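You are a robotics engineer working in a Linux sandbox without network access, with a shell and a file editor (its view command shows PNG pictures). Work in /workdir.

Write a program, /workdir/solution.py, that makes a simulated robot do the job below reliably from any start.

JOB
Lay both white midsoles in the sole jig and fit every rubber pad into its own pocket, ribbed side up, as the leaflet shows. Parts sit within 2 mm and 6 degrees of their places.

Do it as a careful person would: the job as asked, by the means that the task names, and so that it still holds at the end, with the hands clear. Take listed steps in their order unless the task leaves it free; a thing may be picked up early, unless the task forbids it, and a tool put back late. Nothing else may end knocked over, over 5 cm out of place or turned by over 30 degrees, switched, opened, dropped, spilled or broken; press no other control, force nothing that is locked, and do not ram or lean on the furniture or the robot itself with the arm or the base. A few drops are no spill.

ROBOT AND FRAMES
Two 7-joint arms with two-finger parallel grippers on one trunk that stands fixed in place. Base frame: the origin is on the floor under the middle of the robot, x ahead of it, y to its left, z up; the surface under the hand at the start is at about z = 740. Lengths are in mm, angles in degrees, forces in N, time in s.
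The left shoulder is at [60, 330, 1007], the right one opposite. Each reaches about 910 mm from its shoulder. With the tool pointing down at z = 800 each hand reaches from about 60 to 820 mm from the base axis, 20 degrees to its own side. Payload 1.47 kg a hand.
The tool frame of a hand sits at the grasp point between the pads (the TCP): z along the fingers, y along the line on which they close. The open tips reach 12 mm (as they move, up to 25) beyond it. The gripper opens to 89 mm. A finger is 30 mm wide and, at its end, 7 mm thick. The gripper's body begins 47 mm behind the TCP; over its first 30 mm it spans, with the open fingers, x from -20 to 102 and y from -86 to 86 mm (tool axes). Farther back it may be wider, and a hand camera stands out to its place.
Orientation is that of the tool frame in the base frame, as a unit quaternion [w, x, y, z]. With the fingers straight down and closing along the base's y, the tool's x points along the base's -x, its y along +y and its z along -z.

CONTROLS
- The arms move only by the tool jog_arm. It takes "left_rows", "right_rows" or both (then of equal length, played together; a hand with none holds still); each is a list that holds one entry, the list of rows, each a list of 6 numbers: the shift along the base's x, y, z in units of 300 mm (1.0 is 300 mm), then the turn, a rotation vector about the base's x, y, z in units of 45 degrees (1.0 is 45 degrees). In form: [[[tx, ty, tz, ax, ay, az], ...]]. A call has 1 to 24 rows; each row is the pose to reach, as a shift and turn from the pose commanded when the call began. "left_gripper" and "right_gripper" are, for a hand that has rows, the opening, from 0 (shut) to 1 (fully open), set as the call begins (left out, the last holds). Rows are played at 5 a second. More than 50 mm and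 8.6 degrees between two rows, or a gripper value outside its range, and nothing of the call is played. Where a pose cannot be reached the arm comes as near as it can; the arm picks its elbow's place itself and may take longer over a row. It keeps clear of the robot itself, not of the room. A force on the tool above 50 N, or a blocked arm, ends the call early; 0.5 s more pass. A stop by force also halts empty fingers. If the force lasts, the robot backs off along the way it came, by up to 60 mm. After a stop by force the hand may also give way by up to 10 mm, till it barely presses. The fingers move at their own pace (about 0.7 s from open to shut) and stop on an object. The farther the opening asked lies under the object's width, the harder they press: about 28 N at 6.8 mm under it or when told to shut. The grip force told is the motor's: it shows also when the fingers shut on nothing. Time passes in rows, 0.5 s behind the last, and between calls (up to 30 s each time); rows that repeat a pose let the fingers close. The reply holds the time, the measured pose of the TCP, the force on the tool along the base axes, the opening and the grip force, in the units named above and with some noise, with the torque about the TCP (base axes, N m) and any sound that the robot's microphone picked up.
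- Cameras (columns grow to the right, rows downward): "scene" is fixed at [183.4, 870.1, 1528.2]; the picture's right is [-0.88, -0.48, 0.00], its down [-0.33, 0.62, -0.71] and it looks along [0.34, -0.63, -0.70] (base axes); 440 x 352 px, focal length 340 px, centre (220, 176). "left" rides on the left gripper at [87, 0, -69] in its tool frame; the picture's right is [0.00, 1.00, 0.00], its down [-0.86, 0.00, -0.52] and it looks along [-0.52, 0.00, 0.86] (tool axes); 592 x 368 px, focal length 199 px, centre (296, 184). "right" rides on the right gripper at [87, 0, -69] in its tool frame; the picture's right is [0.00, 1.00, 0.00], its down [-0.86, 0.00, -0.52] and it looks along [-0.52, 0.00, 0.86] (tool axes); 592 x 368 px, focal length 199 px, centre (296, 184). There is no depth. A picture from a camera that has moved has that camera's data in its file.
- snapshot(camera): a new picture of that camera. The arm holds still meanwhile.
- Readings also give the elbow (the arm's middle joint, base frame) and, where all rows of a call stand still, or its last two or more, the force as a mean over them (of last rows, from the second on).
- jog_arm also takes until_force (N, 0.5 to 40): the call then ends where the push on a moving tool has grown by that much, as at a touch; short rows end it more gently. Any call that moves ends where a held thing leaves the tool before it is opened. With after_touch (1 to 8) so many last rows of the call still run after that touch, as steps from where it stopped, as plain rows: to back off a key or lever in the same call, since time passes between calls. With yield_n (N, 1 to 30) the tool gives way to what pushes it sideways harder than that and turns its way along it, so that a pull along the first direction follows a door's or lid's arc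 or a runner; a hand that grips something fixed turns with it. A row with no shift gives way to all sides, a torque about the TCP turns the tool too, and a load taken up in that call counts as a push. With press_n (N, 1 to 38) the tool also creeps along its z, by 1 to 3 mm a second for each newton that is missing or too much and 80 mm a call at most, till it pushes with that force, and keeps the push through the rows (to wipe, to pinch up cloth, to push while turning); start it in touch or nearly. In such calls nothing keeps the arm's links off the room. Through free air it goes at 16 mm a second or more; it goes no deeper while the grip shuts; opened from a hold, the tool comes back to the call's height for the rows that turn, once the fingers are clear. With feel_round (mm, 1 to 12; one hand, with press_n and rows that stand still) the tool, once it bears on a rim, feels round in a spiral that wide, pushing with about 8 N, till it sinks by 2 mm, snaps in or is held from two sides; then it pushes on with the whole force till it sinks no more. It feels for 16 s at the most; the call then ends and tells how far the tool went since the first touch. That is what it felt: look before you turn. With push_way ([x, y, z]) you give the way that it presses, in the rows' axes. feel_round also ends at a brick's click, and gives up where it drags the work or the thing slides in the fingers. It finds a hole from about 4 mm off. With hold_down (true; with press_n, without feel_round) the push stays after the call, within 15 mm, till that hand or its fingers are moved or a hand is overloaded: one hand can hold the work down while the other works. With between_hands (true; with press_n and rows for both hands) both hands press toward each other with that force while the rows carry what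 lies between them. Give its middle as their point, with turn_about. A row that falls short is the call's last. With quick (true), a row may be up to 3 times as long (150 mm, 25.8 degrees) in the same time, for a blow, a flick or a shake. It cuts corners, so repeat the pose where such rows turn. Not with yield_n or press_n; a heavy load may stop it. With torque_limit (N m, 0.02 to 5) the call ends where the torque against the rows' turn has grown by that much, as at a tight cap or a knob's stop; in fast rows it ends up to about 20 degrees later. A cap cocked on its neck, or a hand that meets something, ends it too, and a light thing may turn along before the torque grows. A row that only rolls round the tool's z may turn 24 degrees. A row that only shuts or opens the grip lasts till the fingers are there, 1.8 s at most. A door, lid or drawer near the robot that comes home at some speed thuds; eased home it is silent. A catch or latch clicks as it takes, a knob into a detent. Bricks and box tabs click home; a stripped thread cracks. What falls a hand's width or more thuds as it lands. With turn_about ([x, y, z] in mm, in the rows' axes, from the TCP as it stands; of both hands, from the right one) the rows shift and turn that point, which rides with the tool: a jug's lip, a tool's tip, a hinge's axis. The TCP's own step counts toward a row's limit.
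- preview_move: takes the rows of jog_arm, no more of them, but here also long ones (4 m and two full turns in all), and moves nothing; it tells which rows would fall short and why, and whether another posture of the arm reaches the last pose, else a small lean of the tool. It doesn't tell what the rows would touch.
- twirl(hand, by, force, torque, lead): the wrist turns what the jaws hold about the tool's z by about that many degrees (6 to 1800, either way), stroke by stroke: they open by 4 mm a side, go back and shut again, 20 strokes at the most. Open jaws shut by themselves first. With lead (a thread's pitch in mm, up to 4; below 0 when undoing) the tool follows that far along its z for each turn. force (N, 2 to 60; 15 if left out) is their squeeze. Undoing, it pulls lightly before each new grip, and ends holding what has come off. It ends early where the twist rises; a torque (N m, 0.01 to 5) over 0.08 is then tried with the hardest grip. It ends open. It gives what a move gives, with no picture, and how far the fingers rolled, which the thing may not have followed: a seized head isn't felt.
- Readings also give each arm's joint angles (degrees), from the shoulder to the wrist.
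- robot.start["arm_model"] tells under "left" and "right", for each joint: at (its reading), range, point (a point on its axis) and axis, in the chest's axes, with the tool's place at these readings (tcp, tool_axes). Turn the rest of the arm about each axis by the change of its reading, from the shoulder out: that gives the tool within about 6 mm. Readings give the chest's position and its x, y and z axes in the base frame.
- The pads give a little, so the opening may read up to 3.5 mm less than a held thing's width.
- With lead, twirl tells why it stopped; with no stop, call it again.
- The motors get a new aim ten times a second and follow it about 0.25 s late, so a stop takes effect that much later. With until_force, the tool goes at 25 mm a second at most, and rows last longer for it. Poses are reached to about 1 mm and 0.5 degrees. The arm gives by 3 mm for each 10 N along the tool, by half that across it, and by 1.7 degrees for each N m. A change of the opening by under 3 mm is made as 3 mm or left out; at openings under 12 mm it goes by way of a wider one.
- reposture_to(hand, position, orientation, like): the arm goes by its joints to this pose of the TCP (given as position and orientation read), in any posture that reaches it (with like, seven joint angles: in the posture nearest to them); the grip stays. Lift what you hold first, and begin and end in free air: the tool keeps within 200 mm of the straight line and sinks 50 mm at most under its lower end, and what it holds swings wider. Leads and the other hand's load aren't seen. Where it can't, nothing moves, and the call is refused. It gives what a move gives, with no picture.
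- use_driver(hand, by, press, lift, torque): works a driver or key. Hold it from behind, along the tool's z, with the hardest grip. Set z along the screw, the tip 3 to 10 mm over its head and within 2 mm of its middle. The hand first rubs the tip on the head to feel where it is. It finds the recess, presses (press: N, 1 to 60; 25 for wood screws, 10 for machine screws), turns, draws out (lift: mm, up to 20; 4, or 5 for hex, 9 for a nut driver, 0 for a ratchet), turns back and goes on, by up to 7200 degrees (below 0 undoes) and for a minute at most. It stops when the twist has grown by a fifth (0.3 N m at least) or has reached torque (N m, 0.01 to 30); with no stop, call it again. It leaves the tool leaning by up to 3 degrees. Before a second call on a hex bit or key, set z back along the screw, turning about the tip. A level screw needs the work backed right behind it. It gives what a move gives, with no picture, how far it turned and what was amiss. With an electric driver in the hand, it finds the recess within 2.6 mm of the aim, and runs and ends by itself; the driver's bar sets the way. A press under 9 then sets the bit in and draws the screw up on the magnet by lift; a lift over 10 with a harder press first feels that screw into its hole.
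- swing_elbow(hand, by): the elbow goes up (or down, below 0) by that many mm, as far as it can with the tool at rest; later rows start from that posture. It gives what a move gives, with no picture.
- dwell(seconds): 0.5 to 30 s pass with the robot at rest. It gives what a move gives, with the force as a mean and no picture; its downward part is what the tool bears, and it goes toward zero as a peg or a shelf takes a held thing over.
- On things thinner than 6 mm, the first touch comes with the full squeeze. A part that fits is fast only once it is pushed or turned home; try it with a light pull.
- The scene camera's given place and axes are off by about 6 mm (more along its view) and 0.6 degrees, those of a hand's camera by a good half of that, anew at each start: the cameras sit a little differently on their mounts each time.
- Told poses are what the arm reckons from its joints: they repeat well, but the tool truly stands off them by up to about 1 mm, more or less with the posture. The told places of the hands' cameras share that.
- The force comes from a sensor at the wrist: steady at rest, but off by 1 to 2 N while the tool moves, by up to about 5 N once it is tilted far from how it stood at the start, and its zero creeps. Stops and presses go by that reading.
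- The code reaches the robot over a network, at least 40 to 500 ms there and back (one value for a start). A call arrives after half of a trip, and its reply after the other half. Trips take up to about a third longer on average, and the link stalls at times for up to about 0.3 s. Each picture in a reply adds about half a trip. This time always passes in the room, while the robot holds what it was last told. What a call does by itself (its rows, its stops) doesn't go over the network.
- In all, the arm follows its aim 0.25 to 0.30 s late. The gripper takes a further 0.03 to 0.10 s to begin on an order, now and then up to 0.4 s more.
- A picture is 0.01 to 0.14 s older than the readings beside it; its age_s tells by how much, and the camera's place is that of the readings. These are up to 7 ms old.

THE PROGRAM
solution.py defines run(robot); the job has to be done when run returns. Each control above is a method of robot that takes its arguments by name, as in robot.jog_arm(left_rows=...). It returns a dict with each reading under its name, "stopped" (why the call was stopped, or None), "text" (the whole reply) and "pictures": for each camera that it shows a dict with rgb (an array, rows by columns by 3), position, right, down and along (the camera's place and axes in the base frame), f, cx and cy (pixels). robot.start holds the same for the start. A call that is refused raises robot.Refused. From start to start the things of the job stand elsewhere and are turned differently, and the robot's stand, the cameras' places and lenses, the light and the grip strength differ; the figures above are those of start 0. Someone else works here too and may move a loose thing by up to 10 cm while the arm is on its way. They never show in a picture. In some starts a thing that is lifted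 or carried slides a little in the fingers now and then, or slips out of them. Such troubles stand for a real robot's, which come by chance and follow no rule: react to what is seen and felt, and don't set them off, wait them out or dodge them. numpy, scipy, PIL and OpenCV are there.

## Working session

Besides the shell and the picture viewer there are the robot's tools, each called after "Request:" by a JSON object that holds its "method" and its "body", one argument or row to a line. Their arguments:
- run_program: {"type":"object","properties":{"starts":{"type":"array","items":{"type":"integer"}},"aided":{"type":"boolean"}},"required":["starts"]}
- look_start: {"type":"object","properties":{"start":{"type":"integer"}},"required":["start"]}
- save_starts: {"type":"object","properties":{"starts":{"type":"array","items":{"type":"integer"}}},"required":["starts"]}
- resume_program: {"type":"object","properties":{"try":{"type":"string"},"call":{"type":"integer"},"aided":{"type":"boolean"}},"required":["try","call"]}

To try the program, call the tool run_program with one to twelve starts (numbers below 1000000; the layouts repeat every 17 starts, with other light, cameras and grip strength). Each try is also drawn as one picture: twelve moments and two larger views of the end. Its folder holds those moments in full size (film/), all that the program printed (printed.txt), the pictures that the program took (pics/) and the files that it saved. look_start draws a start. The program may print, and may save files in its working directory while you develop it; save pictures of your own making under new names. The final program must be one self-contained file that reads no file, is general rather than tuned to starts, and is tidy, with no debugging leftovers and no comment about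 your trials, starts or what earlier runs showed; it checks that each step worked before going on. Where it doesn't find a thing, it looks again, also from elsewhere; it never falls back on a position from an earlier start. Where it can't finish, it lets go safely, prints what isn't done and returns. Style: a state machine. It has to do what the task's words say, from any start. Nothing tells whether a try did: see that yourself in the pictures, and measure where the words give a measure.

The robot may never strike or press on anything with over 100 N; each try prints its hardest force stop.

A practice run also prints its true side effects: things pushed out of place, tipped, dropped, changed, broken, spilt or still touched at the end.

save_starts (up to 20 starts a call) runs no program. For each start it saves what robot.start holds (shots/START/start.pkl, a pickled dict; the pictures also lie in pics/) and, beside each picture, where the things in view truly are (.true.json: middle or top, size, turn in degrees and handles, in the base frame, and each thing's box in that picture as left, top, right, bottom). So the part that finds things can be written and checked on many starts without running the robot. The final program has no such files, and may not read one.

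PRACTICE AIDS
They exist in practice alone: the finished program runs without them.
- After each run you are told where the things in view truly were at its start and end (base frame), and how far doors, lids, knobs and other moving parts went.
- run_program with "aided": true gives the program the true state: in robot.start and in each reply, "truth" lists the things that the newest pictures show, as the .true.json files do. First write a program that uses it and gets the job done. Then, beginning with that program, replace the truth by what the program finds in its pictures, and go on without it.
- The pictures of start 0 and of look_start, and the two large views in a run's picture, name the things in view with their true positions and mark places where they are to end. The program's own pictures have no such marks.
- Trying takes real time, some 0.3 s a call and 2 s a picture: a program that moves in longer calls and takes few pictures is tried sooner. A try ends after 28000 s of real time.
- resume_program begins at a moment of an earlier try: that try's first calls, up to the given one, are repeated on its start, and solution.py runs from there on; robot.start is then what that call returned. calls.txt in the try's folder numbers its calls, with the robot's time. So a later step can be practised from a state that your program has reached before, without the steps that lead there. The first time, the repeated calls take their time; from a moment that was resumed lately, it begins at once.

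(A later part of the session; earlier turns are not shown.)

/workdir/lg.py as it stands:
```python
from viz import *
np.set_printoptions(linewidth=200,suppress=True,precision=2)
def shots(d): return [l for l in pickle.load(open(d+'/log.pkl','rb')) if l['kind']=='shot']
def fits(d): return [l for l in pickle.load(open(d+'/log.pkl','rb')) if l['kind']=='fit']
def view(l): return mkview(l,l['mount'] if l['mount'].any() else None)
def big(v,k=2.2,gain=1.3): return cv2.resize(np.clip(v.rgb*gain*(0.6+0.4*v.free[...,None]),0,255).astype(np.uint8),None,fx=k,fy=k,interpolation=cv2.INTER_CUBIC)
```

Request:
{"method": "run_program", "body": {
  "starts": [29,30,31,32,33],
  "aided": true
}}

```text
start 29: the program ran to its end; ended at 1645 s after 724 calls; force stops 0; side effects: none; picture: runs/031_start29/film.png
truly, at the start (base frame, mm): sole jig middle [590.0, 10.0, 753.0], turned -90.0 degrees; midsole middle [604.0, 198.0, 749.0], turned -82.0 degrees; heel pad middle [395.0, 130.0, 745.0], turned 96.0 degrees; arch plate middle [711.0, 352.0, 745.0], turned -89.0 degrees; inner ball pad middle [360.0, -311.0, 745.0], turned -68.0 degrees; outer ball pad middle [466.0, 402.0, 745.0], turned 31.0 degrees; flex pad middle [638.0, -374.0, 745.0], turned -18.0 degrees; toe pad middle [524.0, 309.0, 745.0], turned -110.0 degrees; midsole middle [580.0, -173.0, 749.0], turned -84.0 degrees; heel pad middle [728.0, -320.0, 745.0], turned -109.0 degrees; arch plate middle [526.0, -327.0, 745.0], turned -88.0 degrees; inner ball pad middle [763.0, 281.0, 745.0], turned -68.0 degrees; outer ball pad middle [864.0, -382.0, 745.0], turned -16.0 degrees; flex pad middle [391.0, 371.0, 745.0], turned -55.0 degrees; toe pad middle [323.0, -185.0, 745.0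], turned 177.0 degrees
truly, at the end (base frame, mm): sole jig middle [590.0, 10.0, 753.0], turned -90.0 degrees; midsole middle [593.0, 64.0, 761.0], turned -90.0 degrees; heel pad middle [517.0, 66.0, 770.0], turned -90.0 degrees; arch plate middle [574.0, 70.0, 770.0], turned -90.0 degrees; inner ball pad middle [360.0, -311.0, 745.0], turned -68.0 degrees; outer ball pad middle [442.0, 199.0, 754.0], turned -43.0 degrees; flex pad middle [638.0, -374.0, 745.0], turned -18.0 degrees; toe pad middle [524.0, 309.0, 745.0], turned -110.0 degrees; midsole middle [593.0, -44.0, 761.0], turned -90.0 degrees; heel pad middle [516.0, -46.0, 770.0], turned -90.0 degrees; arch plate middle [574.0, -50.0, 770.0], turned -89.0 degrees; inner ball pad middle [763.0, 281.0, 745.0], turned -68.0 degrees; outer ball pad middle [622.0, -63.0, 770.0], turned -89.0 degrees; flex pad middle [391.0, 371.0, 745.0], turned -55.0 degrees; toe pad middle [323.0, -185.0, 745.0], turned 177.0 degrees
e sole has slid in the fingers
[207] carry: the left  (stopped in row 5 (left hand): SLIP)
[216] found outer True astray True at [490.0, 314.0, 751.0] tilt 25 in 1s; truth
[233] found outer True astray True at [458.0, 350.0, 745.0] tilt 180 in 1s; truth
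[251] found outer True astray False at [460.0, 336.0, 745.0] tilt 0 in 2s; truth
[253] locate: no outer where one was expected
[280] found outer True astray True at [462.0, 344.0, 761.0] tilt 78 in 1s; truth
[290] found outer True astray True at [449.0, 326.0, 745.0] tilt 180 in 1s; truth
[299] lay_down: something lies in the way
[314] found outer True astray False at [441.0, 193.0, 745.0] tilt 0 in 1s; truth
[316] locate: no outer where one was expected
[345] found outer False astray True at [600.0, -455.0, 745.0] tilt 0 in 1s; truth
[345] search: the outer that fell is not to be seen
[373] found outer True astray False at [867.0, -383.0, 745.0] tilt 0 in 1s; truth
[419] found outer True astray False at [443.0, 197.0, 745.0] tilt 0 in 2s; truth
[421] locate: no outer where one was expected
[452] found outer False astray True at [728.0, -477.0, 745.0] tilt 0 in 1s; truth
[452] search: the outer that fell is not to be seen
[481] found outer False astray True at [609.0, -457.0, 745.0] tilt 0 in 1s; truth
[481] search: the outer that fell is not to be seen
[510] found outer False astray True at [636.0, -106.0, 745.0] tilt 0 in 1s; truth
[510] search: the outer that fell is not to be seen
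[539] found outer True astray False at [444.0, 194.0, 745.0] tilt 0 in 1s; truth
[541] locate: no outer where one was expected
[572] found outer False astray True at [678.0, -107.0, 745.0] tilt 0 in 1s; truth
[572] search: the outer that fell is not to be seen
[600] found outer False astray True at [625.0, 39.0, 745.0] tilt 0 in 1s; truth
[600] search: the outer that fell is not to be seen
[630] found outer False astray True at [554.0, -491.0, 745.0] tilt 0 in 1s; truth
[630] search: the outer that fell is not to be seen
[659] found outer False astray True at [609.0, -488.0, 745.0] tilt 0 in 1s; truth
[659] search: the outer that fell is not to be seen
[690] found outer False astray True at [583.0, -460.0, 745.0] tilt 0 in 1s; truth
[690] search: the outer that fell is not to be seen
[719] found outer False astray True at [745.0, -456.0, 745.0] tilt 0 in 1s; truth
[719] search: the outer that fell is not to be seen
[720] Giving up: too many surveys
[724] Not done: outer +1, inner +1, inner -1, toe +1, toe -1, flex +1, flex -1

start 30: the program ran to its end; ended at 798 s after 428 calls; force stops 0; side effects: none; picture: runs/031_start30/film.png
truly, at the start (base frame, mm): sole jig middle [640.0, 10.0, 753.0], turned -90.0 degrees; midsole middle [546.0, 212.0, 749.0], turned -84.0 degrees; heel pad middle [769.0, 383.0, 745.0], turned -51.0 degrees; arch plate middle [580.0, 338.0, 745.0], turned 75.0 degrees; inner ball pad middle [903.0, -229.0, 745.0], turned -131.0 degrees; outer ball pad middle [476.0, 5.0, 745.0], turned 94.0 degrees; flex pad middle [734.0, -290.0, 745.0], turned 22.0 degrees; toe pad middle [582.0, 429.0, 745.0], turned -134.0 degrees; midsole middle [611.0, -184.0, 749.0], turned -87.0 degrees; heel pad middle [847.0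, -368.0, 745.0], turned -169.0 degrees; arch plate middle [559.0, -268.0, 745.0], turned -67.0 degrees; inner ball pad middle [891.0, 371.0, 745.0], turned -25.0 degrees; outer ball pad middle [437.0, -357.0, 745.0], turned 147.0 degrees; flex pad middle [503.0, 353.0, 745.0], turned 118.0 degrees; toe pad middle [574.0, -346.0, 745.0], turned -153.0 degrees
truly, at the end (base frame, mm): sole jig middle [640.0, 10.0, 753.0], turned -90.0 degrees; midsole middle [642.0, 64.0, 761.0], turned -90.0 degrees; heel pad middle [565.0, 65.0, 770.0], turned -90.0 degrees; arch plate middle [622.0, 69.0, 770.0], turned -89.0 degrees; inner ball pad middle [679.0, 46.0, 770.0], turned -91.0 degrees; outer ball pad middle [670.0, 83.0, 770.0], turned -90.0 degrees; flex pad middle [702.0, 65.0, 770.0], turned -89.0 degrees; toe pad middle [726.0, 64.0, 770.0], turned -90.0 degrees; midsole middle [643.0, -44.0, 761.0], turned -90.0 degrees; heel pad middle [567.0, -46.0, 770.0], turned -90.0 degrees; arch plate middle [625.0, -50.0, 770.0], turned -90.0 degrees; inner ball pad middle [681.0, -27.0, 770.0], turned -90.0 degrees; outer ball pad middle [673.0, -63.0, 770.0], turned -90.0 degrees; flex pad middle [704.0, -45.0, 770.0], turned -90.0 degrees; toe pad middle [728.0, -44.0, 770.0], turned -90.0 degrees
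[428] All parts are in their places.

start 31: the program ran to its end; ended at 790 s after 399 calls; force stops 0; side effects: none; picture: runs/031_start31/film.png
truly, at the start (base frame, mm): sole jig middle [590.0, 60.0, 753.0], turned -90.0 degrees; midsole middle [607.0, 269.0, 749.0], turned -89.0 degrees; heel pad middle [571.0, 476.0, 745.0], turned 179.0 degrees; arch plate middle [878.0, 301.0, 745.0], turned -31.0 degrees; inner ball pad middle [674.0, -223.0, 745.0], turned -81.0 degrees; outer ball pad middle [582.0, 409.0, 745.0], turned 29.0 degrees; flex pad middle [570.0, -296.0, 745.0], turned 11.0 degrees; toe pad middle [321.0, 209.0, 745.0], turned 101.0 degrees; midsole middle [599.0, -138.0, 749.0], turned -93.0 degrees; heel pad middle [461.0, -343.0, 745.0], turned 93.0 degrees; arch plate middle [506.0, -236.0, 745.0], turned -89.0 degrees; inner ball pad middle [484.0, 362.0, 745.0], turned 119.0 degrees; outer ball pad middle [449.0, -160.0, 745.0], turned -37.0 degrees; flex pad middle [872.0, 370.0, 745.0], turned -20.0 degrees; toe pad middle [329.0, -25.0, 745.0], turned 131.0 degrees
truly, at the end (base frame, mm): sole jig middle [590.0, 60.0, 753.0], turned -90.0 degrees; midsole middle [593.0, 114.0, 761.0], turned -90.0 degrees; heel pad middle [517.0, 116.0, 770.0], turned -90.0 degrees; arch plate middle [574.0, 120.0, 770.0], turned -90.0 degrees; inner ball pad middle [631.0, 97.0, 770.0], turned -90.0 degrees; outer ball pad middle [622.0, 133.0, 770.0], turned -91.0 degrees; flex pad middle [654.0, 115.0, 770.0], turned -91.0 degrees; toe pad middle [678.0, 113.0, 770.0], turned -91.0 degrees; midsole middle [593.0, 6.0, 761.0], turned -91.0 degrees; heel pad middle [517.0, 6.0, 770.0], turned -91.0 degrees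; arch plate middle [573.0, 1.0, 770.0], turned -91.0 degrees; inner ball pad middle [631.0, 24.0, 770.0], turned -91.0 degrees; outer ball pad middle [621.0, -14.0, 770.0], turned -90.0 degrees; flex pad middle [654.0, 5.0, 770.0], turned -91.0 degrees; toe pad middle [677.0, 6.0, 770.0], turned -91.0 degrees
[399] All parts are in their places.

start 32: the program ran to its end; ended at 1195 s after 598 calls; force stops 0; side effects: none; picture: runs/031_start32/film.png
truly, at the start (base frame, mm): sole jig middle [590.0, 60.0, 753.0], turned -90.0 degrees; midsole middle [557.0, 248.0, 749.0], turned -95.0 degrees; heel pad middle [648.0, 354.0, 745.0], turned 38.0 degrees; arch plate middle [342.0, 341.0, 745.0], turned 69.0 degrees; inner ball pad middle [599.0, -240.0, 745.0], turned -62.0 degrees; outer ball pad middle [665.0, 456.0, 745.0], turned 64.0 degrees; flex pad middle [649.0, -315.0, 745.0], turned 14.0 degrees; toe pad middle [514.0, 357.0, 745.0], turned 40.0 degrees; midsole middle [598.0, -136.0, 749.0], turned -82.0 degrees; heel pad middle [805.0, -278.0, 745.0], turned -45.0 degrees; arch plate middle [503.0, -228.0, 745.0], turned -75.0 degrees; inner ball pad middle [720.0, 392.0, 745.0], turned -152.0 degrees; outer ball pad middle [459.0, -326.0, 745.0], turned 24.0 degrees; flex pad middle [540.0, 438.0, 745.0], turned 91.0 degrees; toe pad middle [358.0, -15.0, 745.0], turned -8.0 degrees
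truly, at the end (base frame, mm): sole jig middle [522.0, 71.0, 753.0], turned -89.0 degrees; midsole middle [524.0, 126.0, 761.0], turned -89.0 degrees; heel pad middle [448.0, 126.0, 770.0], turned -89.0 degrees; arch plate middle [505.0, 131.0, 770.0], turned -89.0 degrees; inner ball pad middle [562.0, 109.0, 770.0], turned -90.0 degrees; outer ball pad middle [552.0, 146.0, 770.0], turned -89.0 degrees; flex pad middle [585.0, 128.0, 770.0], turned -89.0 degrees; toe pad middle [609.0, 127.0, 770.0], turned -90.0 degrees; midsole middle [527.0, 17.0, 761.0], turned -89.0 degrees; heel pad middle [451.0, 13.0, 770.0], turned -89.0 degrees; arch plate middle [507.0, 10.0, 770.0], turned -89.0 degrees; inner ball pad middle [564.0, 35.0, 770.0], turned -88.0 degrees; outer ball pad middle [556.0, -2.0, 770.0], turned -88.0 degrees; flex pad middle [588.0, 18.0, 770.0], turned -89.0 degrees; toe pad middle [611.0, 19.0, 770.0], turned -88.0 degrees
[61] aim: the jig is no longer where it was
[125] carry: the left  (stopped in row 7 (left hand): SLIP)
[134] found sole False astray True at [525.0, 17.0, 749.0] tilt 0 in 9s; truth
[134] search: the sole that fell is not to be seen
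[159] found sole True astray True at [549.0, -53.0, 764.0] tilt 25 in 7s; truth
[165] rescue: the right  (short of its goal)
[173] found sole True astray True at [553.0, -75.0, 756.0] tilt 7 in 8s; truth
[191] found sole True astray False at [558.0, -116.0, 749.0] tilt 0 in 8s; truth
[272] insert: the left  (stopped in row 3 (left hand): SLIP)
[280] found heel True astray True at [450.0, 121.0, 774.0] tilt 4 in 1s; truth
[296] found heel True astray False at [341.0, 121.0, 745.0] tilt 0 in 1s; truth
[379] carry: the left  (stopped in row 20 (left hand): SLIP)
[388] found outer True astray False at [583.0, 214.0, 745.0] tilt 0 in 2s; truth
[394] grip: the fingers have no room beside the outer
[399] approach: the outer is no longer where it was
[497] locate: no toe where one was expected
[598] All parts are in their places.

start 33: the program ran to its end; ended at 1079 s after 511 calls; force stops 0; side effects: none; picture: runs/031_start33/film.png
truly, at the start (base frame, mm): sole jig middle [590.0, 60.0, 753.0], turned -90.0 degrees; midsole middle [580.0, 253.0, 749.0], turned -92.0 degrees; heel pad middle [588.0, 436.0, 745.0], turned 133.0 degrees; arch plate middle [481.0, 372.0, 745.0], turned 122.0 degrees; inner ball pad middle [682.0, -243.0, 745.0], turned 102.0 degrees; outer ball pad middle [439.0, 268.0, 745.0], turned 82.0 degrees; flex pad middle [500.0, -269.0, 745.0], turned 41.0 degrees; toe pad middle [810.0, 387.0, 745.0], turned 11.0 degrees; midsole middle [616.0, -120.0, 749.0], turned -94.0 degrees; heel pad middle [387.0, -153.0, 745.0], turned 69.0 degrees; arch plate middle [392.0, -221.0, 745.0], turned -115.0 degrees; inner ball pad middle [709.0, 389.0, 745.0], turned 86.0 degrees; outer ball pad middle [756.0, -270.0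, 745.0], turned 23.0 degrees; flex pad middle [379.0, 484.0, 745.0], turned -146.0 degrees; toe pad middle [843.0, -177.0, 745.0], turned 172.0 degrees
truly, at the end (base frame, mm): sole jig middle [590.0, 60.0, 753.0], turned -90.0 degrees; midsole middle [592.0, 114.0, 761.0], turned -90.0 degrees; heel pad middle [516.0, 116.0, 770.0], turned -89.0 degrees; arch plate middle [573.0, 120.0, 770.0], turned -89.0 degrees; inner ball pad middle [629.0, 97.0, 770.0], turned -90.0 degrees; outer ball pad middle [621.0, 133.0, 770.0], turned -90.0 degrees; flex pad middle [653.0, 115.0, 770.0], turned -90.0 degrees; toe pad middle [676.0, 115.0, 770.0], turned -90.0 degrees; midsole middle [593.0, 4.0, 761.0], turned -89.0 degrees; heel pad middle [517.0, 2.0, 770.0], turned -89.0 degrees; arch plate middle [574.0, -1.0, 770.0], turned -89.0 degrees; inner ball pad middle [630.0, 22.0, 770.0], turned -90.0 degrees; outer ball pad middle [622.0, -15.0, 770.0], turned -89.0 degrees; flex pad middle [654.0, 4.0, 770.0], turned -89.0 degrees; toe pad middle [677.0, 6.0, 770.0], turned -89.0 degrees
[103] carry: the left  (stopped in row 17 (left hand): SLIP)
[112] found arch True astray False at [520.0, 257.0, 745.0] tilt 0 in 1s; truth
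[132] locate: no arch where one was expected
[161] found arch True astray False at [392.0, -221.0, 745.0] tilt 0 in 1s; truth
[403] carry: the left  (stopped in row 20 (left hand): SLIP)
[413] found flex True astray True at [624.0, 62.0, 768.0] tilt 37 in 2s; truth
[432] found flex True astray False at [622.0, -121.0, 745.0] tilt 0 in 3s; truth
[511] All parts are in their places.
```

```bash
cd /workdir && awk '/^\[19[0-9] /{f=1} f' runs/031_start29/full.txt | head -120 | cut -c1-230
```

```text
[191 t=372] check 
     truth heel pad off [121.8, -64.0, 24.9] tilt 0 z [765.0, 775.0]
     fit refit_sole q 0.96 n 405 mis 0.06 d [0.6, 0.2, 0.0, -0.2, 0.0, -0.0]
     fit shows_seated q 0.99 n 194 mis 0.02 d [-0.1, 0.4, -0.0, 0.1, -0.0, 0.0]
heel +1 is in
[195 t=376] choose 
[195 t=376] locate 
[198 t=383] approach outer 1 at [466.4, 401.4, 740.1, 30.8, -0.0, -0.0] left line 104 w 27.0 flip 180 pitch 0 depth 4.5 -> 1 [622.4, 84.0, 765.1, 270.0, 0.0, 0.0]
     fit approach q 0.84 n 139 mis 0.24 d [0.5, 0.5, -0.0, 0.4, -0.0, -0.0]
[200 t=388] grip 
     touch [467.9, 402.4, 764.2] f [-0.3, -0.1, 0.5] w 39.1 
     truth outer ball pad off [-0.8, 0.1, -0.1] tilt 0 z [740.0, 750.0]
     fit fit_held q 0.97 n 63 mis 0.06 d [-0.5, -0.5, 0.0, -0.0, -0.0, -0.0]
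[205 t=396] carry 
     STOP jog_arm stopped in row 5 (left hand): the held thing left the tool; the commanded pose is now the measured one
carry: the left hand stopped on its way (stopped in row 5 (left hand): the held thing left the tool; the commanded pose is now the measured one)
[207 t=400] recover 
[209 t=402] choose 
[209 t=402] search 
found outer True astray True at [490.0, 314.0, 751.0] tilt 25 in 1s; truth ([-1.0, 1.0, -6.0], 180)
[216 t=417] rescue outer -1 at [491.6, 313.1, 746.8, -33.9, 3.4, -25.3] left line 130 w 42.5 flip 180 pitch 0 depth 21.9 -> None [460.0, 347.8, 747.2, -29.2, 3.4, -25.3]
     touch [477.9, 313.3, 778.3] f [-0.3, -0.2, 0.3] w 54.7 NONE
     touch [478.3, 313.6, 765.0] f [-0.8, -0.2, 0.3] w 54.7 NONE
[220 t=433] carry 
[222 t=436] lay_down 
     touch [446.7, 347.8, 781.3] f [-0.5, -0.2, 0.1] w 40.3 NONE
     touch [446.6, 347.4, 765.3] f [-0.5, 0.0, 0.3] w 40.3 
[226 t=447] choose 
[226 t=447] search 
found outer True astray True at [458.0, 350.0, 745.0] tilt 180 in 1s; truth ([-0.0, 1.0, -0.0], 180)
[233 t=461] rescue outer 1 at [458.4, 349.9, 750.1, 0.0, 176.6, -35.0] left line 144 w 33.7 flip 180 pitch -57 depth 9.2 -> None [460.0, 347.8, 754.0, -46.6, 87.4, 21.6]
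     touch [450.7, 335.6, 781.8] f [-0.8, -0.5, -0.1] w 46.3 NONE
     touch [450.2, 335.7, 767.3] f [-1.0, -0.2, 0.1] w 46.3 NONE
[238 t=480] carry 
[240 t=486] lay_down 
     touch [470.7, 361.2, 786.0] f [-0.5, 0.2, 0.2] w 32.4 NONE
     touch [471.5, 361.6, 770.6] f [-0.4, 0.4, 0.5] w 32.4 
[244 t=497] choose 
[244 t=497] search 
found outer True astray False at [460.0, 336.0, 745.0] tilt 0 in 2s; truth ([-2.0, 7.0, 9.0], 90)
[251 t=512] locate 
locate: no outer where one was expected
[253 t=516] recover 
[254 t=517] choose 
[254 t=517] survey 
[273 t=554] calibrate 
[273 t=554] take_stock 
[273 t=554] choose table 740.11 jig [590.5, 9.6, 740.1, 270.1] leaflet [761.5, 3.0, 740.1, -95.0] [('outer', 0.5, [865.0, -379.0]), ('outer', 0.3, [463.0, 337.0]), ('inner', 3.6, [764.0, 282.0]), ('inner', 2.2, [362.0, -306.0]), (
[273 t=554] search 
found outer True astray True at [462.0, 344.0, 761.0] tilt 78 in 1s; truth ([-4.0, -1.0, -7.0], 90)
[280 t=580] topple 
[284 t=591] choose 
[284 t=591] search 
found outer True astray True at [449.0, 326.0, 745.0] tilt 180 in 1s; truth ([-0.0, 1.0, -0.0], 180)
[290 t=603] rescue outer 1 at [449.3, 326.4, 750.1, 0.0, 178.0, -26.4] left line 149 w 33.7 flip 180 pitch -57 depth 9.2 -> None [440.0, 287.8, 754.0, -46.1, 87.4, 21.6]
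     touch [442.4, 310.9, 782.2] f [-0.9, -0.1, 0.0] w 46.1 NONE
     touch [442.4, 310.9, 767.5] f [-0.7, -0.4, 0.7] w 46.1 NONE
[295 t=621] carry 
[297 t=626] lay_down 
     touch [450.1, 300.0, 787.0] f [-0.6, 0.2, 0.2] w 29.5 NONE
     touch [450.4, 299.9, 780.0] f [-0.2, 0.2, 0.8] w 29.5 
lay_down: something lies in the way
[299 t=633] recover 
[301 t=636] carry 
[303 t=639] lay_down 
     touch [452.8, 218.3, 786.4] f [-0.4, 0.2, 0.4] w 29.5 NONE
     touch [453.1, 218.3, 779.7] f [-0.4, 0.4, 0.7] w 29.5 
[307 t=649] choose 
[307 t=649] search 
found outer True astray False at [441.0, 193.0, 745.0] tilt 0 in 1s; truth ([1.0, 6.0, 9.0], 90)
[314 t=664] locate 
locate: no outer where one was expected
[316 t=667] recover 
[317 t=669] choose 
[317 t=669] survey 
      reposture_to [-2.5, -4.4, -15.5, 124.6, -1.5, 59.5, -138.8] 689.6
[336 t=704] calibrate 
[336 t=704] take_stock 
[336 t=704] choose table 740.11 jig [590.5, 9.6, 740.1, 270.1] leaflet [763.0, 3.0, 740.1, -94.0] [('outer', 1.0, [865.0, -378.0]), ('outer', 0.6, [600.0, -455.0]), ('inner', 3.6, [765.0, 281.0]), ('inner', 2.8, [362.0, -307.0]), 
[336 t=704] search 
      swing_elbow [17.6, 18.6, -47.3, 119.5, 17.8, 49.0, 47.2] 729.8
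found outer False astray True at [600.0, -455.0, 745.0] tilt 0 in 1s; truth ([264.0, 73.0, -0.0], 0)
search: the outer that fell is not to be seen
[345 t=734] recover 
[346 t=736] choose 
[346 t=736] survey 
      reposture_to [-13.9, -4.1, -4.5, 124.4, -0.3, 59.7, -30.0] 740.4
[366 t=774] calibrate 
[366 t=774] take_stock 
[366 t=774] choose table 740.11 jig [590.5, 9.6, 740.1, 270.1] leaflet [761.5, 1.5, 740.1, -95.5] [('outer', 0.7, [865.0, -379.0]), ('outer', 0.2, [445.0, 196.0]), ('inner', 3.5, [764.0, 282.0]), ('inner', 2.1, [361.0, -306.0]), (
[366 t=774] search 
found outer True astray False at [867.0, -383.0, 745.0] tilt 0 in 1s; truth ([-3.0, 1.0, -0.0], 0)
[373 t=804] locate 
[375 t=808] approach outer -1 at [865.1, -382.2, 740.1, -16.2, 0.0, -0.0] right line -104 w 27.0 flip 0 pitch -30 depth 8.0 -> None [740.0, -352.2, 740.1, -39.3, 0.0, -0.0]
     fit approach q 0.9 n 139 mis 0.13 d [0.4, 0.0, 0.0, -0.4, -0.0, 0.0]
[377 t=812] grip 
     touch [862.5, -380.8, 769.3] f [-0.2, -1.0, 0.2] w 38.4 
[381 t=820] carry 
      swing_elbow [12.5, 56.8, -23.7, 60.4, 5.6, 39.3, 30.2] 824.4
[385 t=827] lay_down 
     touch [737.8, -349.6, 786.6] f [-0.5, -0.7, -0.1] w 25.9 NONE
     touch [737.6, -349.7, 771.1] f [0.0, -0.7, 0.2] w 25.9 
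[389 t=838] choose 
[389 t=838] locate 
      swing_elbow [22.8, 34.7, -22.8, 94.8, -20.4, 38.2, 73.3] 840.8
[393 t=844] approach outer -1 at [740.0, -352.2, 740.1, -39.0, 0.0, -0.0] right line -104 w 27.0 flip 180 pitch 0 depth 4.5 -> -1 [622.0, -63.0, 765.1, 270.3, 0.0, 0.0]
     fit approach q 0.96 n 139 mis 0.06 d [-0.8, 0.3, -0.0, -0.2, 0.0, 0.0]
[396 t=852] grip 
     touch [738.5, -351.0, 764.8] f [-0.5, -0.8, 0.6] w 38.9 
     truth outer ball pad off [-0.2, -0.1, -0.1] tilt 0 z [740.0, 750.0]
     fit fit_held q 0.98 n 63 mis 0.05 d [-0.1, 0.1, -0.0, 0.0, -0.0, 0.0]
[401 t=860] carry 
[403 t=865] aim 
     truth outer ball pad off [-0.2, -0.7, -0.1] tilt 0 z [786.0, 796.0]
     fit fit_held q 0.74 n 62 mis 0.25 d [0.0, 0.1, -0.0, 0.0, -0.0, 0.0]
     fit refit_sole q 0.98 n 333 mis 0.05 d [0.4, -0.1, 0.0, 0.0, 0.0, -0.0]
[404 t=865] insert want [622.2, -62.08, 795.81] tilt 0 w 25.9
     touch [622.5, -61.8, 796.1] f [-0.3, -1.0, 0.5] w 25.9 
[406 t=869] check 
     truth outer ball pad off [-117.2, 288.9, 24.9] tilt 0 z [765.0, 775.0]
```

```bash
cd /workdir && cat src/e_find.py; cat t15.py srch.py
```

```text
# ---------------------------------------------------------------- finding things

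RIBS_SHOW = 0.015  # the least strength of a pattern of ribs


def find_leaflet(views, table):
    """The middle of the leaflet's front edge, found by the dark pictures on its sheet."""
    sheet = np.array(list(product(np.arange(-200.0, 201, 13), np.arange(8.0, 240, 11))))
    ink = np.max([depth_inside(patch, sheet) for patch in LEAFLET_PATCHES], 0).clip(-3, 3)
    c, s = heading(LEAFLET_LEAN)
    model = np.column_stack([sheet[:, 0], sheet[:, 1] * c, sheet[:, 1] * s])

    def scores(view, corners, yaw):
        points = at_height(corners, table)[:, None] + model @ rotation((0, 0, yaw)).T
        colours, valid = view.sample(view.project(points))
        count = valid.sum(1, keepdims=True) + 1e-6
        a, b = ((part - (part * valid).sum(1, keepdims=True) / count) * valid for part in (-np.log(colours[..., 0]), ink))
        return (a * b).sum(1) / np.sqrt(((a * a).sum(1) + 1) * ((b * b).sum(1) + 1)) * np.sqrt(count[:, 0] / len(ink))

    centre, score = np.array([790.0, 0.0, -90.0]), 0.0
    for spans, steps in (((170, 400, 30), (20, 20, 6)), ((24, 24, 6), (6, 6, 2)), ((6, 6, 2), (1.5, 1.5, 0.5))):
        xs, ys, yaws = (np.arange(c - span, c + span + 0.1, step) for c, span, step in zip(centre, spans, steps))
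        corners = np.array(list(product(xs, ys)))
        table_of_scores = np.array([np.sort([scores(view, corners, yaw) for view in views], 0)[-2:].mean(0) for yaw in yaws])
        turn, corner = np.unravel_index(table_of_scores.argmax(), table_of_scores.shape)
        centre, score = np.r_[corners[corner], yaws[turn]], table_of_scores.max()
    return flat_place(centre, table, centre[2]), score


def sheet_before(view, z, cell, half=420):
    """The stretch of table that a camera has well in view."""
    return Sheet(view.eye[:2] + 0.5 * view.axes[2, :2] * (view.eye[2] - z), half, z, cell)


def match_part(view, shape, sheet, yaws):
    """Roughly where the jig or a midsole is on a sheet."""
    colours, valid = view.from_above(sheet)
    channel, coarse = (BLUE, 5.0) if shape.kind == 'sole' else (RED, 7.0)
    return match(np.log(colours @ channel), valid, shape, sheet, yaws, coarse)[0][1]


def find_part(view, shape, sheet, yaws, edges=None):
    """The best fit of the jig or of a midsole that lies level on a sheet."""
    reaches = (4, 2.5, 1.5) if shape.kind == 'sole' else (9, 5, 3, 2)
    return fit_edges([view], edges or shape.edges, match_part(view, shape, sheet, yaws), (8, 8, 4, 4, 0.6, 0.6), reaches)


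def share_of_table(view, sheet, taken=()):
    """Each cell's colour as a share of the colour of the bare table around it, and where that is known."""
    colours, valid = view.from_above(sheet)
    bare = valid.astype(np.uint8)
    for outline in taken:
        fill(bare, sheet.cells(grown(outline, 5)), 0)
    small = (sheet.size // 4,) * 2
    logs, bare = (cv2.resize(part, small, interpolation=cv2.INTER_AREA) for part in (np.log(colours), bare.astype(np.float32)))
    weight = bare = (bare > 0.99).astype(np.float32)
    typical = np.median(logs[bare >= bare.max()], 0)
    for sigma in (50, 35, 22):
        sigma /= 4 * sheet.cell
        table = (blur(logs * weight[..., None], sigma) + 1e-3 * typical) / (blur(weight, sigma)[..., None] + 1e-3)
        gap = logs - table
        weight = bare * (0.01 + ((gap.mean(2) > -0.12) & (np.ptp(gap, axis=2) < 0.2))).astype(np.float32)
    return colours / np.exp(cv2.resize(table, (sheet.size,) * 2)), valid


def colour_cells(share, kind):
    """Where the colour is that of this kind of pad."""
    def split(colour):
        return np.log(colour.mean(-1)), colour / colour.mean(-1, keepdims=True)

    (light, tint), (own_light, own_tint) = split(share), split(np.array(COLOURS[kind]))
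    off = np.linalg.norm(tint - own_tint, axis=-1)
    if kind == 'outer':
        return (off < 0.1) & (np.abs(light - own_light + 0.04) < 0.28)
    if kind == 'heel':
        return (off < 0.2) & (light < own_light + 0.45)
    rival = np.min([np.linalg.norm(tint - split(np.array(other))[1], axis=-1) for other in COLOURS.values()], 0)
    return (off < 0.36) & (off <= rival) & (np.abs(light - own_light) < 0.7)


def pad_blobs(view, sheet, taken, kinds=COLOURS):
    """Patches of a pad's colour and size: (kind, xy, score)."""
    share, valid = share_of_table(view, sheet, taken)
    share = blur(share, 1.8 / sheet.cell)
    bare = (np.abs(np.log(share)).max(2) < 0.33) & valid
    blobs = []
    for kind in kinds:
        cells = cv2.morphologyEx((colour_cells(share, kind) & valid).astype(np.uint8), cv2.MORPH_OPEN, np.ones((4, 4)))
        count, labels, stats, middles = cv2.connectedComponentsWithStats(cells)
        area = cv2.contourArea(shape_of(kind).outline.astype(np.float32)) / sheet.cell ** 2
        for label in range(1, count):
            size = np.log(stats[label, cv2.CC_STAT_AREA] / area) - 0.1
            if abs(size) < 0.9:
                away = cv2.distanceTransform((labels != label).astype(np.uint8), cv2.DIST_L2, 3) * sheet.cell
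                alone = bare[(away > 7) & (away < 14)].mean()
                blobs.append((kind, sheet.xy(*middles[label]), np.exp(-size ** 2) * (0.2 + 0.8 * alone ** 2)))
    return blobs


def gather_pads(blobs, table):
    """Joins the sightings from several views. What truly lies on the table is seen at one spot from everywhere."""
    things = []
    for kind, xy, score in sorted(blobs, key=lambda blob: -blob[2]):
        same = [thing for thing in things if thing.kind == kind and np.linalg.norm(thing.place[:2] - xy) < 22]
        if same:
            gap = xy - same[0].place[:2]
            score *= np.exp(-(gap @ gap) / 20 ** 2)
            same[0].place[:2] += gap * score / (same[0].score + score)
            same[0].score += score
        else:
            things.append(Thing(kind, flat_place(xy, table, 0), score=score))
    return things


def rib_direction(grooves, offsets, where=1):
    """The yaw (up to half a turn) of the ribs around the middle of a sheet, and how strongly they show."""
    window = where * np.exp(-(offsets ** 2).sum(2) / (2 * 9.0 ** 2))
    shade = ((grooves - np.average(grooves, weights=window)) * window / window.sum()).ravel()
    yaws = np.arange(0.0, 180, 2)
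    phases = offsets.reshape(-1, 2) @ np.array([heading(yaw + 90) for yaw in yaws]).T / GROOVE_PITCH
    strength = np.abs(shade @ np.exp(2j * np.pi * phases))
    return yaws[strength.argmax()], strength.max()


def grooves_on(view, kind, place):
    """The thin dark lines on top of a pad that lies level about there: a sheet, their depth, and where it is valid."""
    sheet = Sheet(place, shape_of(kind).radius + 12, place[2] + PAD_HEIGHT, 0.7)
    colours, valid = view.from_above(sheet)
    image = blur(np.log(colours @ shape_of(kind).vivid), 0.7).astype(np.float32)
    filled = cv2.morphologyEx(image, cv2.MORPH_CLOSE, cv2.getStructuringElement(cv2.MORPH_ELLIPSE, (7, 7)))
    return sheet, valid * (image - filled), valid


def identify_pad(view, kind, near):
    """Which of the pair lies there, and how: the readings (side, fit), the best first, and how its ribs show."""
    sheet, grooves, valid = grooves_on(view, kind, near)
    yaw, ribs = rib_direction(grooves, sheet.points()[..., :2] - near[:2])
    readings = []
    for side in SIDES if kind not in ALIKE else (1,):
        shape = shape_of(kind, side)
        for _, place in match(grooves, valid, shape, sheet, (yaw, yaw - 180), 3.0):
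            fits = [fit_edges([view], [shape.rim, shape.ribs], shifted(place, (along, 0), 0), (3, 3, 0, 4, 0, 0),
                              (2, 1.5, 1)) for along in (-2, 0, 2)]
            readings.append((side, min(fits, key=lambda fit: fit.misfit)))
    return sorted(readings, key=lambda reading: reading[1].misfit), ribs


class Finder:
    """Finds a part that is astray, in pictures taken from several sides of where it is believed to be."""

    def __init__(self, room, thing):
        self.room, self.thing, self.views = room, thing, []
        self.sheet = Sheet(thing.place, 150, room.table, 1.5)
        self.relief = room.relief(self.sheet, thing)
        self.near = np.r_[thing.place[:2], self.sheet.values(self.relief, thing.place[None])[0] + 8]

    def add(self, view):
        room, thing = self.room, self.thing
        room.hide_fitted(view, [thing.kind])
        for other in (*room.loose, *room.lookalikes):
            if other.kind == thing.kind and other is not thing:
                view.hide(other.solid)
        if room.leaflet is not None:
            view.hide(room.leaflet_solid())
        self.views.append(view)

    def lies_level(self):
        """Whether the part lies flat on the bare table, either way up; its place is then set exactly so."""
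        thing, table = self.thing, self.room.table
        outline = at_height(along_outline(grown(thing.shape.outline, -1), 3)[0], thing.shape.height / 2)
        level = (abs(attitude(thing.place)[2, 2]) > 0.75 and thing.shape.middle(thing.place)[2] < table + thing.shape.height / 2 + 4
                 and self.sheet.values(self.relief, to_world(thing.place, outline)).max() < table + 1)
        if level:
            if tilt_of(thing.place) > 90:
                thing.read_as_overturned()
            thing.place = flat_place(thing.shape.middle(thing.place), table, thing.place[3])
        return level


class SoleFinder(Finder):
    height = 210

    def right_side_up(self):
        return tilt_of(self.thing.place) < 45

    def find(self):
        thing = self.thing
        starts = [match_part(view, thing.shape, Sheet(self.near, 240, self.room.table + top, 2.5), range(0, 360, 5))
                  for view in self.views for top in (20, 32, 44)]
        fit = max((fit_edges(self.views, thing.shape.edges, start, (8, 8, 8, 4, 8, 8), (10, 7, 5, 3, 2, 1.5))
                   for start in starts), key=lambda fit: fit.quality * min(fit.count, 500))
        if fit.quality > 0.6:
            thing.place = fit.place
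            thing.astray = not self.lies_level()
        return fit.quality > 0.6


class PadFinder(Finder):
    height = 150

    def __init__(self, room, thing):
        super().__init__(room, thing)
        self.sheet.z, self.likenesses = blur(self.relief, 4) + 8, []
        self.floor = cv2.erode(self.relief, np.ones((3, 3))) - 0.5

    def add(self, view):
        """Takes in a picture, and moves `near` to where a patch of the pad's colour shows best in all so far."""
        super().add(view)
        self.likenesses.append(self.likeness(view))
        points = self.sheet.points()
        mean = np.mean([cv2.remap(image, view.project(points).astype(np.float32), None, cv2.INTER_LINEAR)
                        for view, image in zip(self.views, self.likenesses)], 0)
        _, most, _, (column, row) = cv2.minMaxLoc(blur(mean, 4) - 0.5 * (blur(mean, 16) + 1))
        if most > -0.2:
            self.near = points[row, column]

    def likeness(self, view):
        """For each pixel: 1 where it has the pad's colour, -1 where not, 0 where it is hidden."""
        kind, (colours, valid) = self.thing.kind, view.from_above(self.sheet, 75)
        share = blur(view.rgb + 1, 0.8) / np.median(colours[valid & (self.relief < self.room.table + 1)], 0)
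        cells = colour_cells(share, kind)
        if kind == 'outer':
            off = [np.ptp(np.log(share / colour), axis=2) for colour in (COLOURS[kind], PLATE_COLOUR, SOLE_COLOUR)]
            cells &= np.argmin(off, 0) == 0
        cells = cv2.morphologyEx(cells.astype(np.float32), cv2.MORPH_OPEN, np.ones((3, 3)))
        return np.clip(6 * (blur(cells, 1.2) - 0.2), -1, 1) * view.free

    def rate(self, shape, sums, middles, axes):
        """For many poses at once: the likeness summed over the silhouettes, less a fine for sinking into things,
        and the area of the silhouettes. `sums` are the likenesses summed along the rows."""
        rim, normals = along_outline(shape.outline, 3)
        around, up = middles[:, None] + rim @ axes[:, :, :2].transpose(0, 2, 1), axes[:, None, :, 2] * shape.height
        inside = area = 0
        for view, total in zip(self.views, sums):
            eyes = np.einsum('nj,njk->nk', view.eye - middles, axes)
            facing = eyes[:, :2] @ normals.T > (rim * normals).sum(1)
            levels = np.where(facing == (eyes[:, 2:] > 0), -0.5, 0.45)
            columns, rows = np.moveaxis(view.project(around + levels[..., None] * up), 2, 0)
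            steps = (np.roll(rows, -1, 1) - np.roll(rows, 1, 1)) / 2
            steps *= np.sign((columns * steps).sum(1, keepdims=True))
            area += (columns * steps).sum(1)
            inside += (map_coordinates(total, (rows, columns - 0.5), order=1, mode='nearest') * steps).sum(1)
        skin = np.hstack([around - up / 2, around + up / 2, (around + middles[:, None] - up)[:, ::2] / 2])
        sunk = np.clip(self.sheet.values(self.floor, skin) - skin[..., 2], 0, 5).mean(1)
        return inside - 0.7 * sunk * area, area

    def fit(self, shape):
        """The pad's place, and what share of its silhouettes has its colour.

        Many random poses are tried, and the best of them are improved by ever smaller random steps.
        """
        random, first, kept, brood = np.random.default_rng(0), 4000, 24, 30
        sums = [np.cumsum(image, 1, float) for image in self.likenesses]
        sums = [total - total[:, [int(np.clip(view.project(self.near)[0], 0, total.shape[1] - 1))]]
                for view, total in zip(self.views, sums)]
        tilts = random.normal(size=(first, 3)) * (1, 1, 0) * random.choice((0.1, 0.4, 1.0), (first, 1))
        yaws = random.uniform(0, 2 * np.pi, (first, 1)) * (0, 0, 1)
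        axes = (Rotation.from_rotvec(tilts) * Rotation.from_rotvec(yaws)).as_matrix()
        middles = self.near + random.normal(size=(first, 3)) * (4, 4, 6)
        best = np.argsort(-self.rate(shape, sums, middles, axes)[0])[:kept]
        for step in np.geomspace(3, 0.3, 30):
            noise = random.normal(size=(kept * brood, 6)) * step
            noise[::brood] = 0
            middles = np.repeat(middles[best], brood, 0) + noise[:, :3]
            axes = Rotation.from_rotvec(4 * noise[:, 3:], degrees=True).as_matrix() @ np.repeat(axes[best], brood, 0)
            score, area = self.rate(shape, sums, middles, axes)
            best = score.reshape(kept, brood).argmax(1) + brood * np.arange(kept)
        top = score.argmax()
        return shape.place_around(middles[top], axes[top]), (1 + score[top] / area[top]) / 2, score[top]

    def right_side_up(self):
        """Whether ribs show on the upper face of the pad, which lies about level."""
        thing, strengths = self.thing, []
        for view in self.views:
            sheet, grooves, _ = grooves_on(view, thing.kind, thing.place)
            face = np.zeros(grooves.shape, np.uint8)
            fill(face, sheet.cells(thing.shape.footprint(thing.place)), 1)
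            face = cv2.erode(face, np.ones((9, 9)))
            strengths.append(rib_direction(grooves, sheet.points()[..., :2] - thing.place[:2], face)[1])
        return max(strengths) > RIBS_SHOW / 2

    def find(self):
        thing = self.thing
        place, share, _, side = max(((*self.fit(shape_of(thing.kind, side)), side)
                                     for side in ((1,) if thing.kind in ALIKE else SIDES)), key=lambda fit: fit[2])
        if share < 0.7:
            return False
        believed, thing.place, thing.side = attitude(thing.place)[:, 2], place, side
        if not self.lies_level():
            if attitude(place)[:, 2] @ believed < 0:
                thing.read_as_overturned()
        elif self.right_side_up():
            thing.astray = False
        else:
            thing.read_as_overturned()
        return True


def pocket_filled(view, kind, side, sole):
    """Whether a pocket shows its pad's colour rather than its own."""
    def colour(place, points):
        colours, valid = view.sample(view.project(to_world(place, points))[None])
        return np.log(np.median(colours[valid] if valid.any() else colours[0], 0))

    pad = shape_of(kind, side)
    inside = colour(sole, at_height(pad.seat + 0.6 * along_outline(pad.outline, 2)[0], SOLE_HEIGHT + 3))
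    white = colour(sole, at_height(along_outline(grown(shape_of('sole', side).outline, -2.3), 3)[0], SOLE_HEIGHT))
    share = inside - white + np.log(SOLE_COLOUR)
    own, empty = (np.ptp(gap) + 0.15 * abs(gap.mean()) for gap in share - np.log([COLOURS[kind], POCKET_COLOUR]))
    return own < empty


def calibrate_mount(views, places, table):
    """How a camera sits on its mount, from pictures of the jig taken with the wrist turned different ways.

    Returns the mount, the jig's place and the typical gap in pixels that is left.
    """
    shape, views = shape_of('jig'), [copy(view) for view in views]
    traces = [view.trace(shape.lines.values(), place, 1.5) for view, place in zip(views, places)]

    def gaps(guess):
        jig, parts = flat_place(guess[6:], table, guess[8]), []
        for view, (points, pixels, across, weight, *_) in zip(views, traces):
            view.eye, view.axes = view.camera(guess[:6])
            parts.append(((view.project(to_world(jig, points)) - pixels) * across).sum(1) * np.sqrt(weight))
        return np.concatenate([*parts, guess[:6] / (2, 2, 4, 0.4, 0.4, 0.4)])

    result = least_squares(gaps, np.r_[np.zeros(6), places[0][:2], places[0][3]], loss='soft_l1', f_scale=0.7)
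    return result.x[:6], flat_place(result.x[6:], table, result.x[8]), float(np.median(np.abs(result.fun)))
from lg import *
import sys
ims=[]
for a in sys.argv[1:]:
    d,c=a.split(':'); l=[l for l in shots('runs/'+d) if l['call']>=int(c)][0]; print(d,l['call'],l['state'])
    ims.append(cv2.resize(np.clip(view(l).rgb*1.2,0,255).astype(np.uint8),None,fx=1.3,fy=1.3,interpolation=cv2.INTER_CUBIC))
dev.save(dev.grid(ims,2))
from lg import *
import core
def episodes(d):
    L=shots(d); out=[]; cur=[]
    for l in L:
        if l['state']=='search' and (not cur or (l['call']-cur[-1]['call']<=7 and len(cur)<3)): cur.append(l)
        else:
            if cur: out.append(cur)
            cur=[l] if l['state']=='search' else []
    if cur: out.append(cur)
    return out
def setup(ep):
    l=ep[0]; room=Room(); room.table=l['table']; room.jig=l['jig']; room.middle=l['jig']; room.soles=l['soles']; room.fitted=l['fitted']; room.leaflet=l['leaflet']
    for k,s,p,me in l['loose']:
        t=Thing(k,p.copy(),s); room.loose.append(t)
        if me: thing=t; t.astray=True
    room.lookalikes=[Thing(k,p) for k,p in l['lookalikes']]
    f=(SoleFinder if thing.kind=='sole' else PadFinder)(room,thing)
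    for l in ep: f.add(view(l))
    ts=[x for l in ep for x in l['truth'] or [] if thing.kind in x['name'] and 'jig' not in x['name'] and 'lift' not in x['name']]
    tr=min(ts,key=lambda x:np.linalg.norm(np.array(x['centre'])-f.near))
    return f,tr
def crop(v,img,c,half=45,k=3):
    c=np.round(v.project(np.array(c,float))).astype(int); M=np.array([[k,0,-(c[0]-half)*k],[0,k,-(c[1]-half)*k]],float)
    return cv2.warpAffine(img,M,(2*half*k,2*half*k),flags=cv2.INTER_LINEAR),M
```

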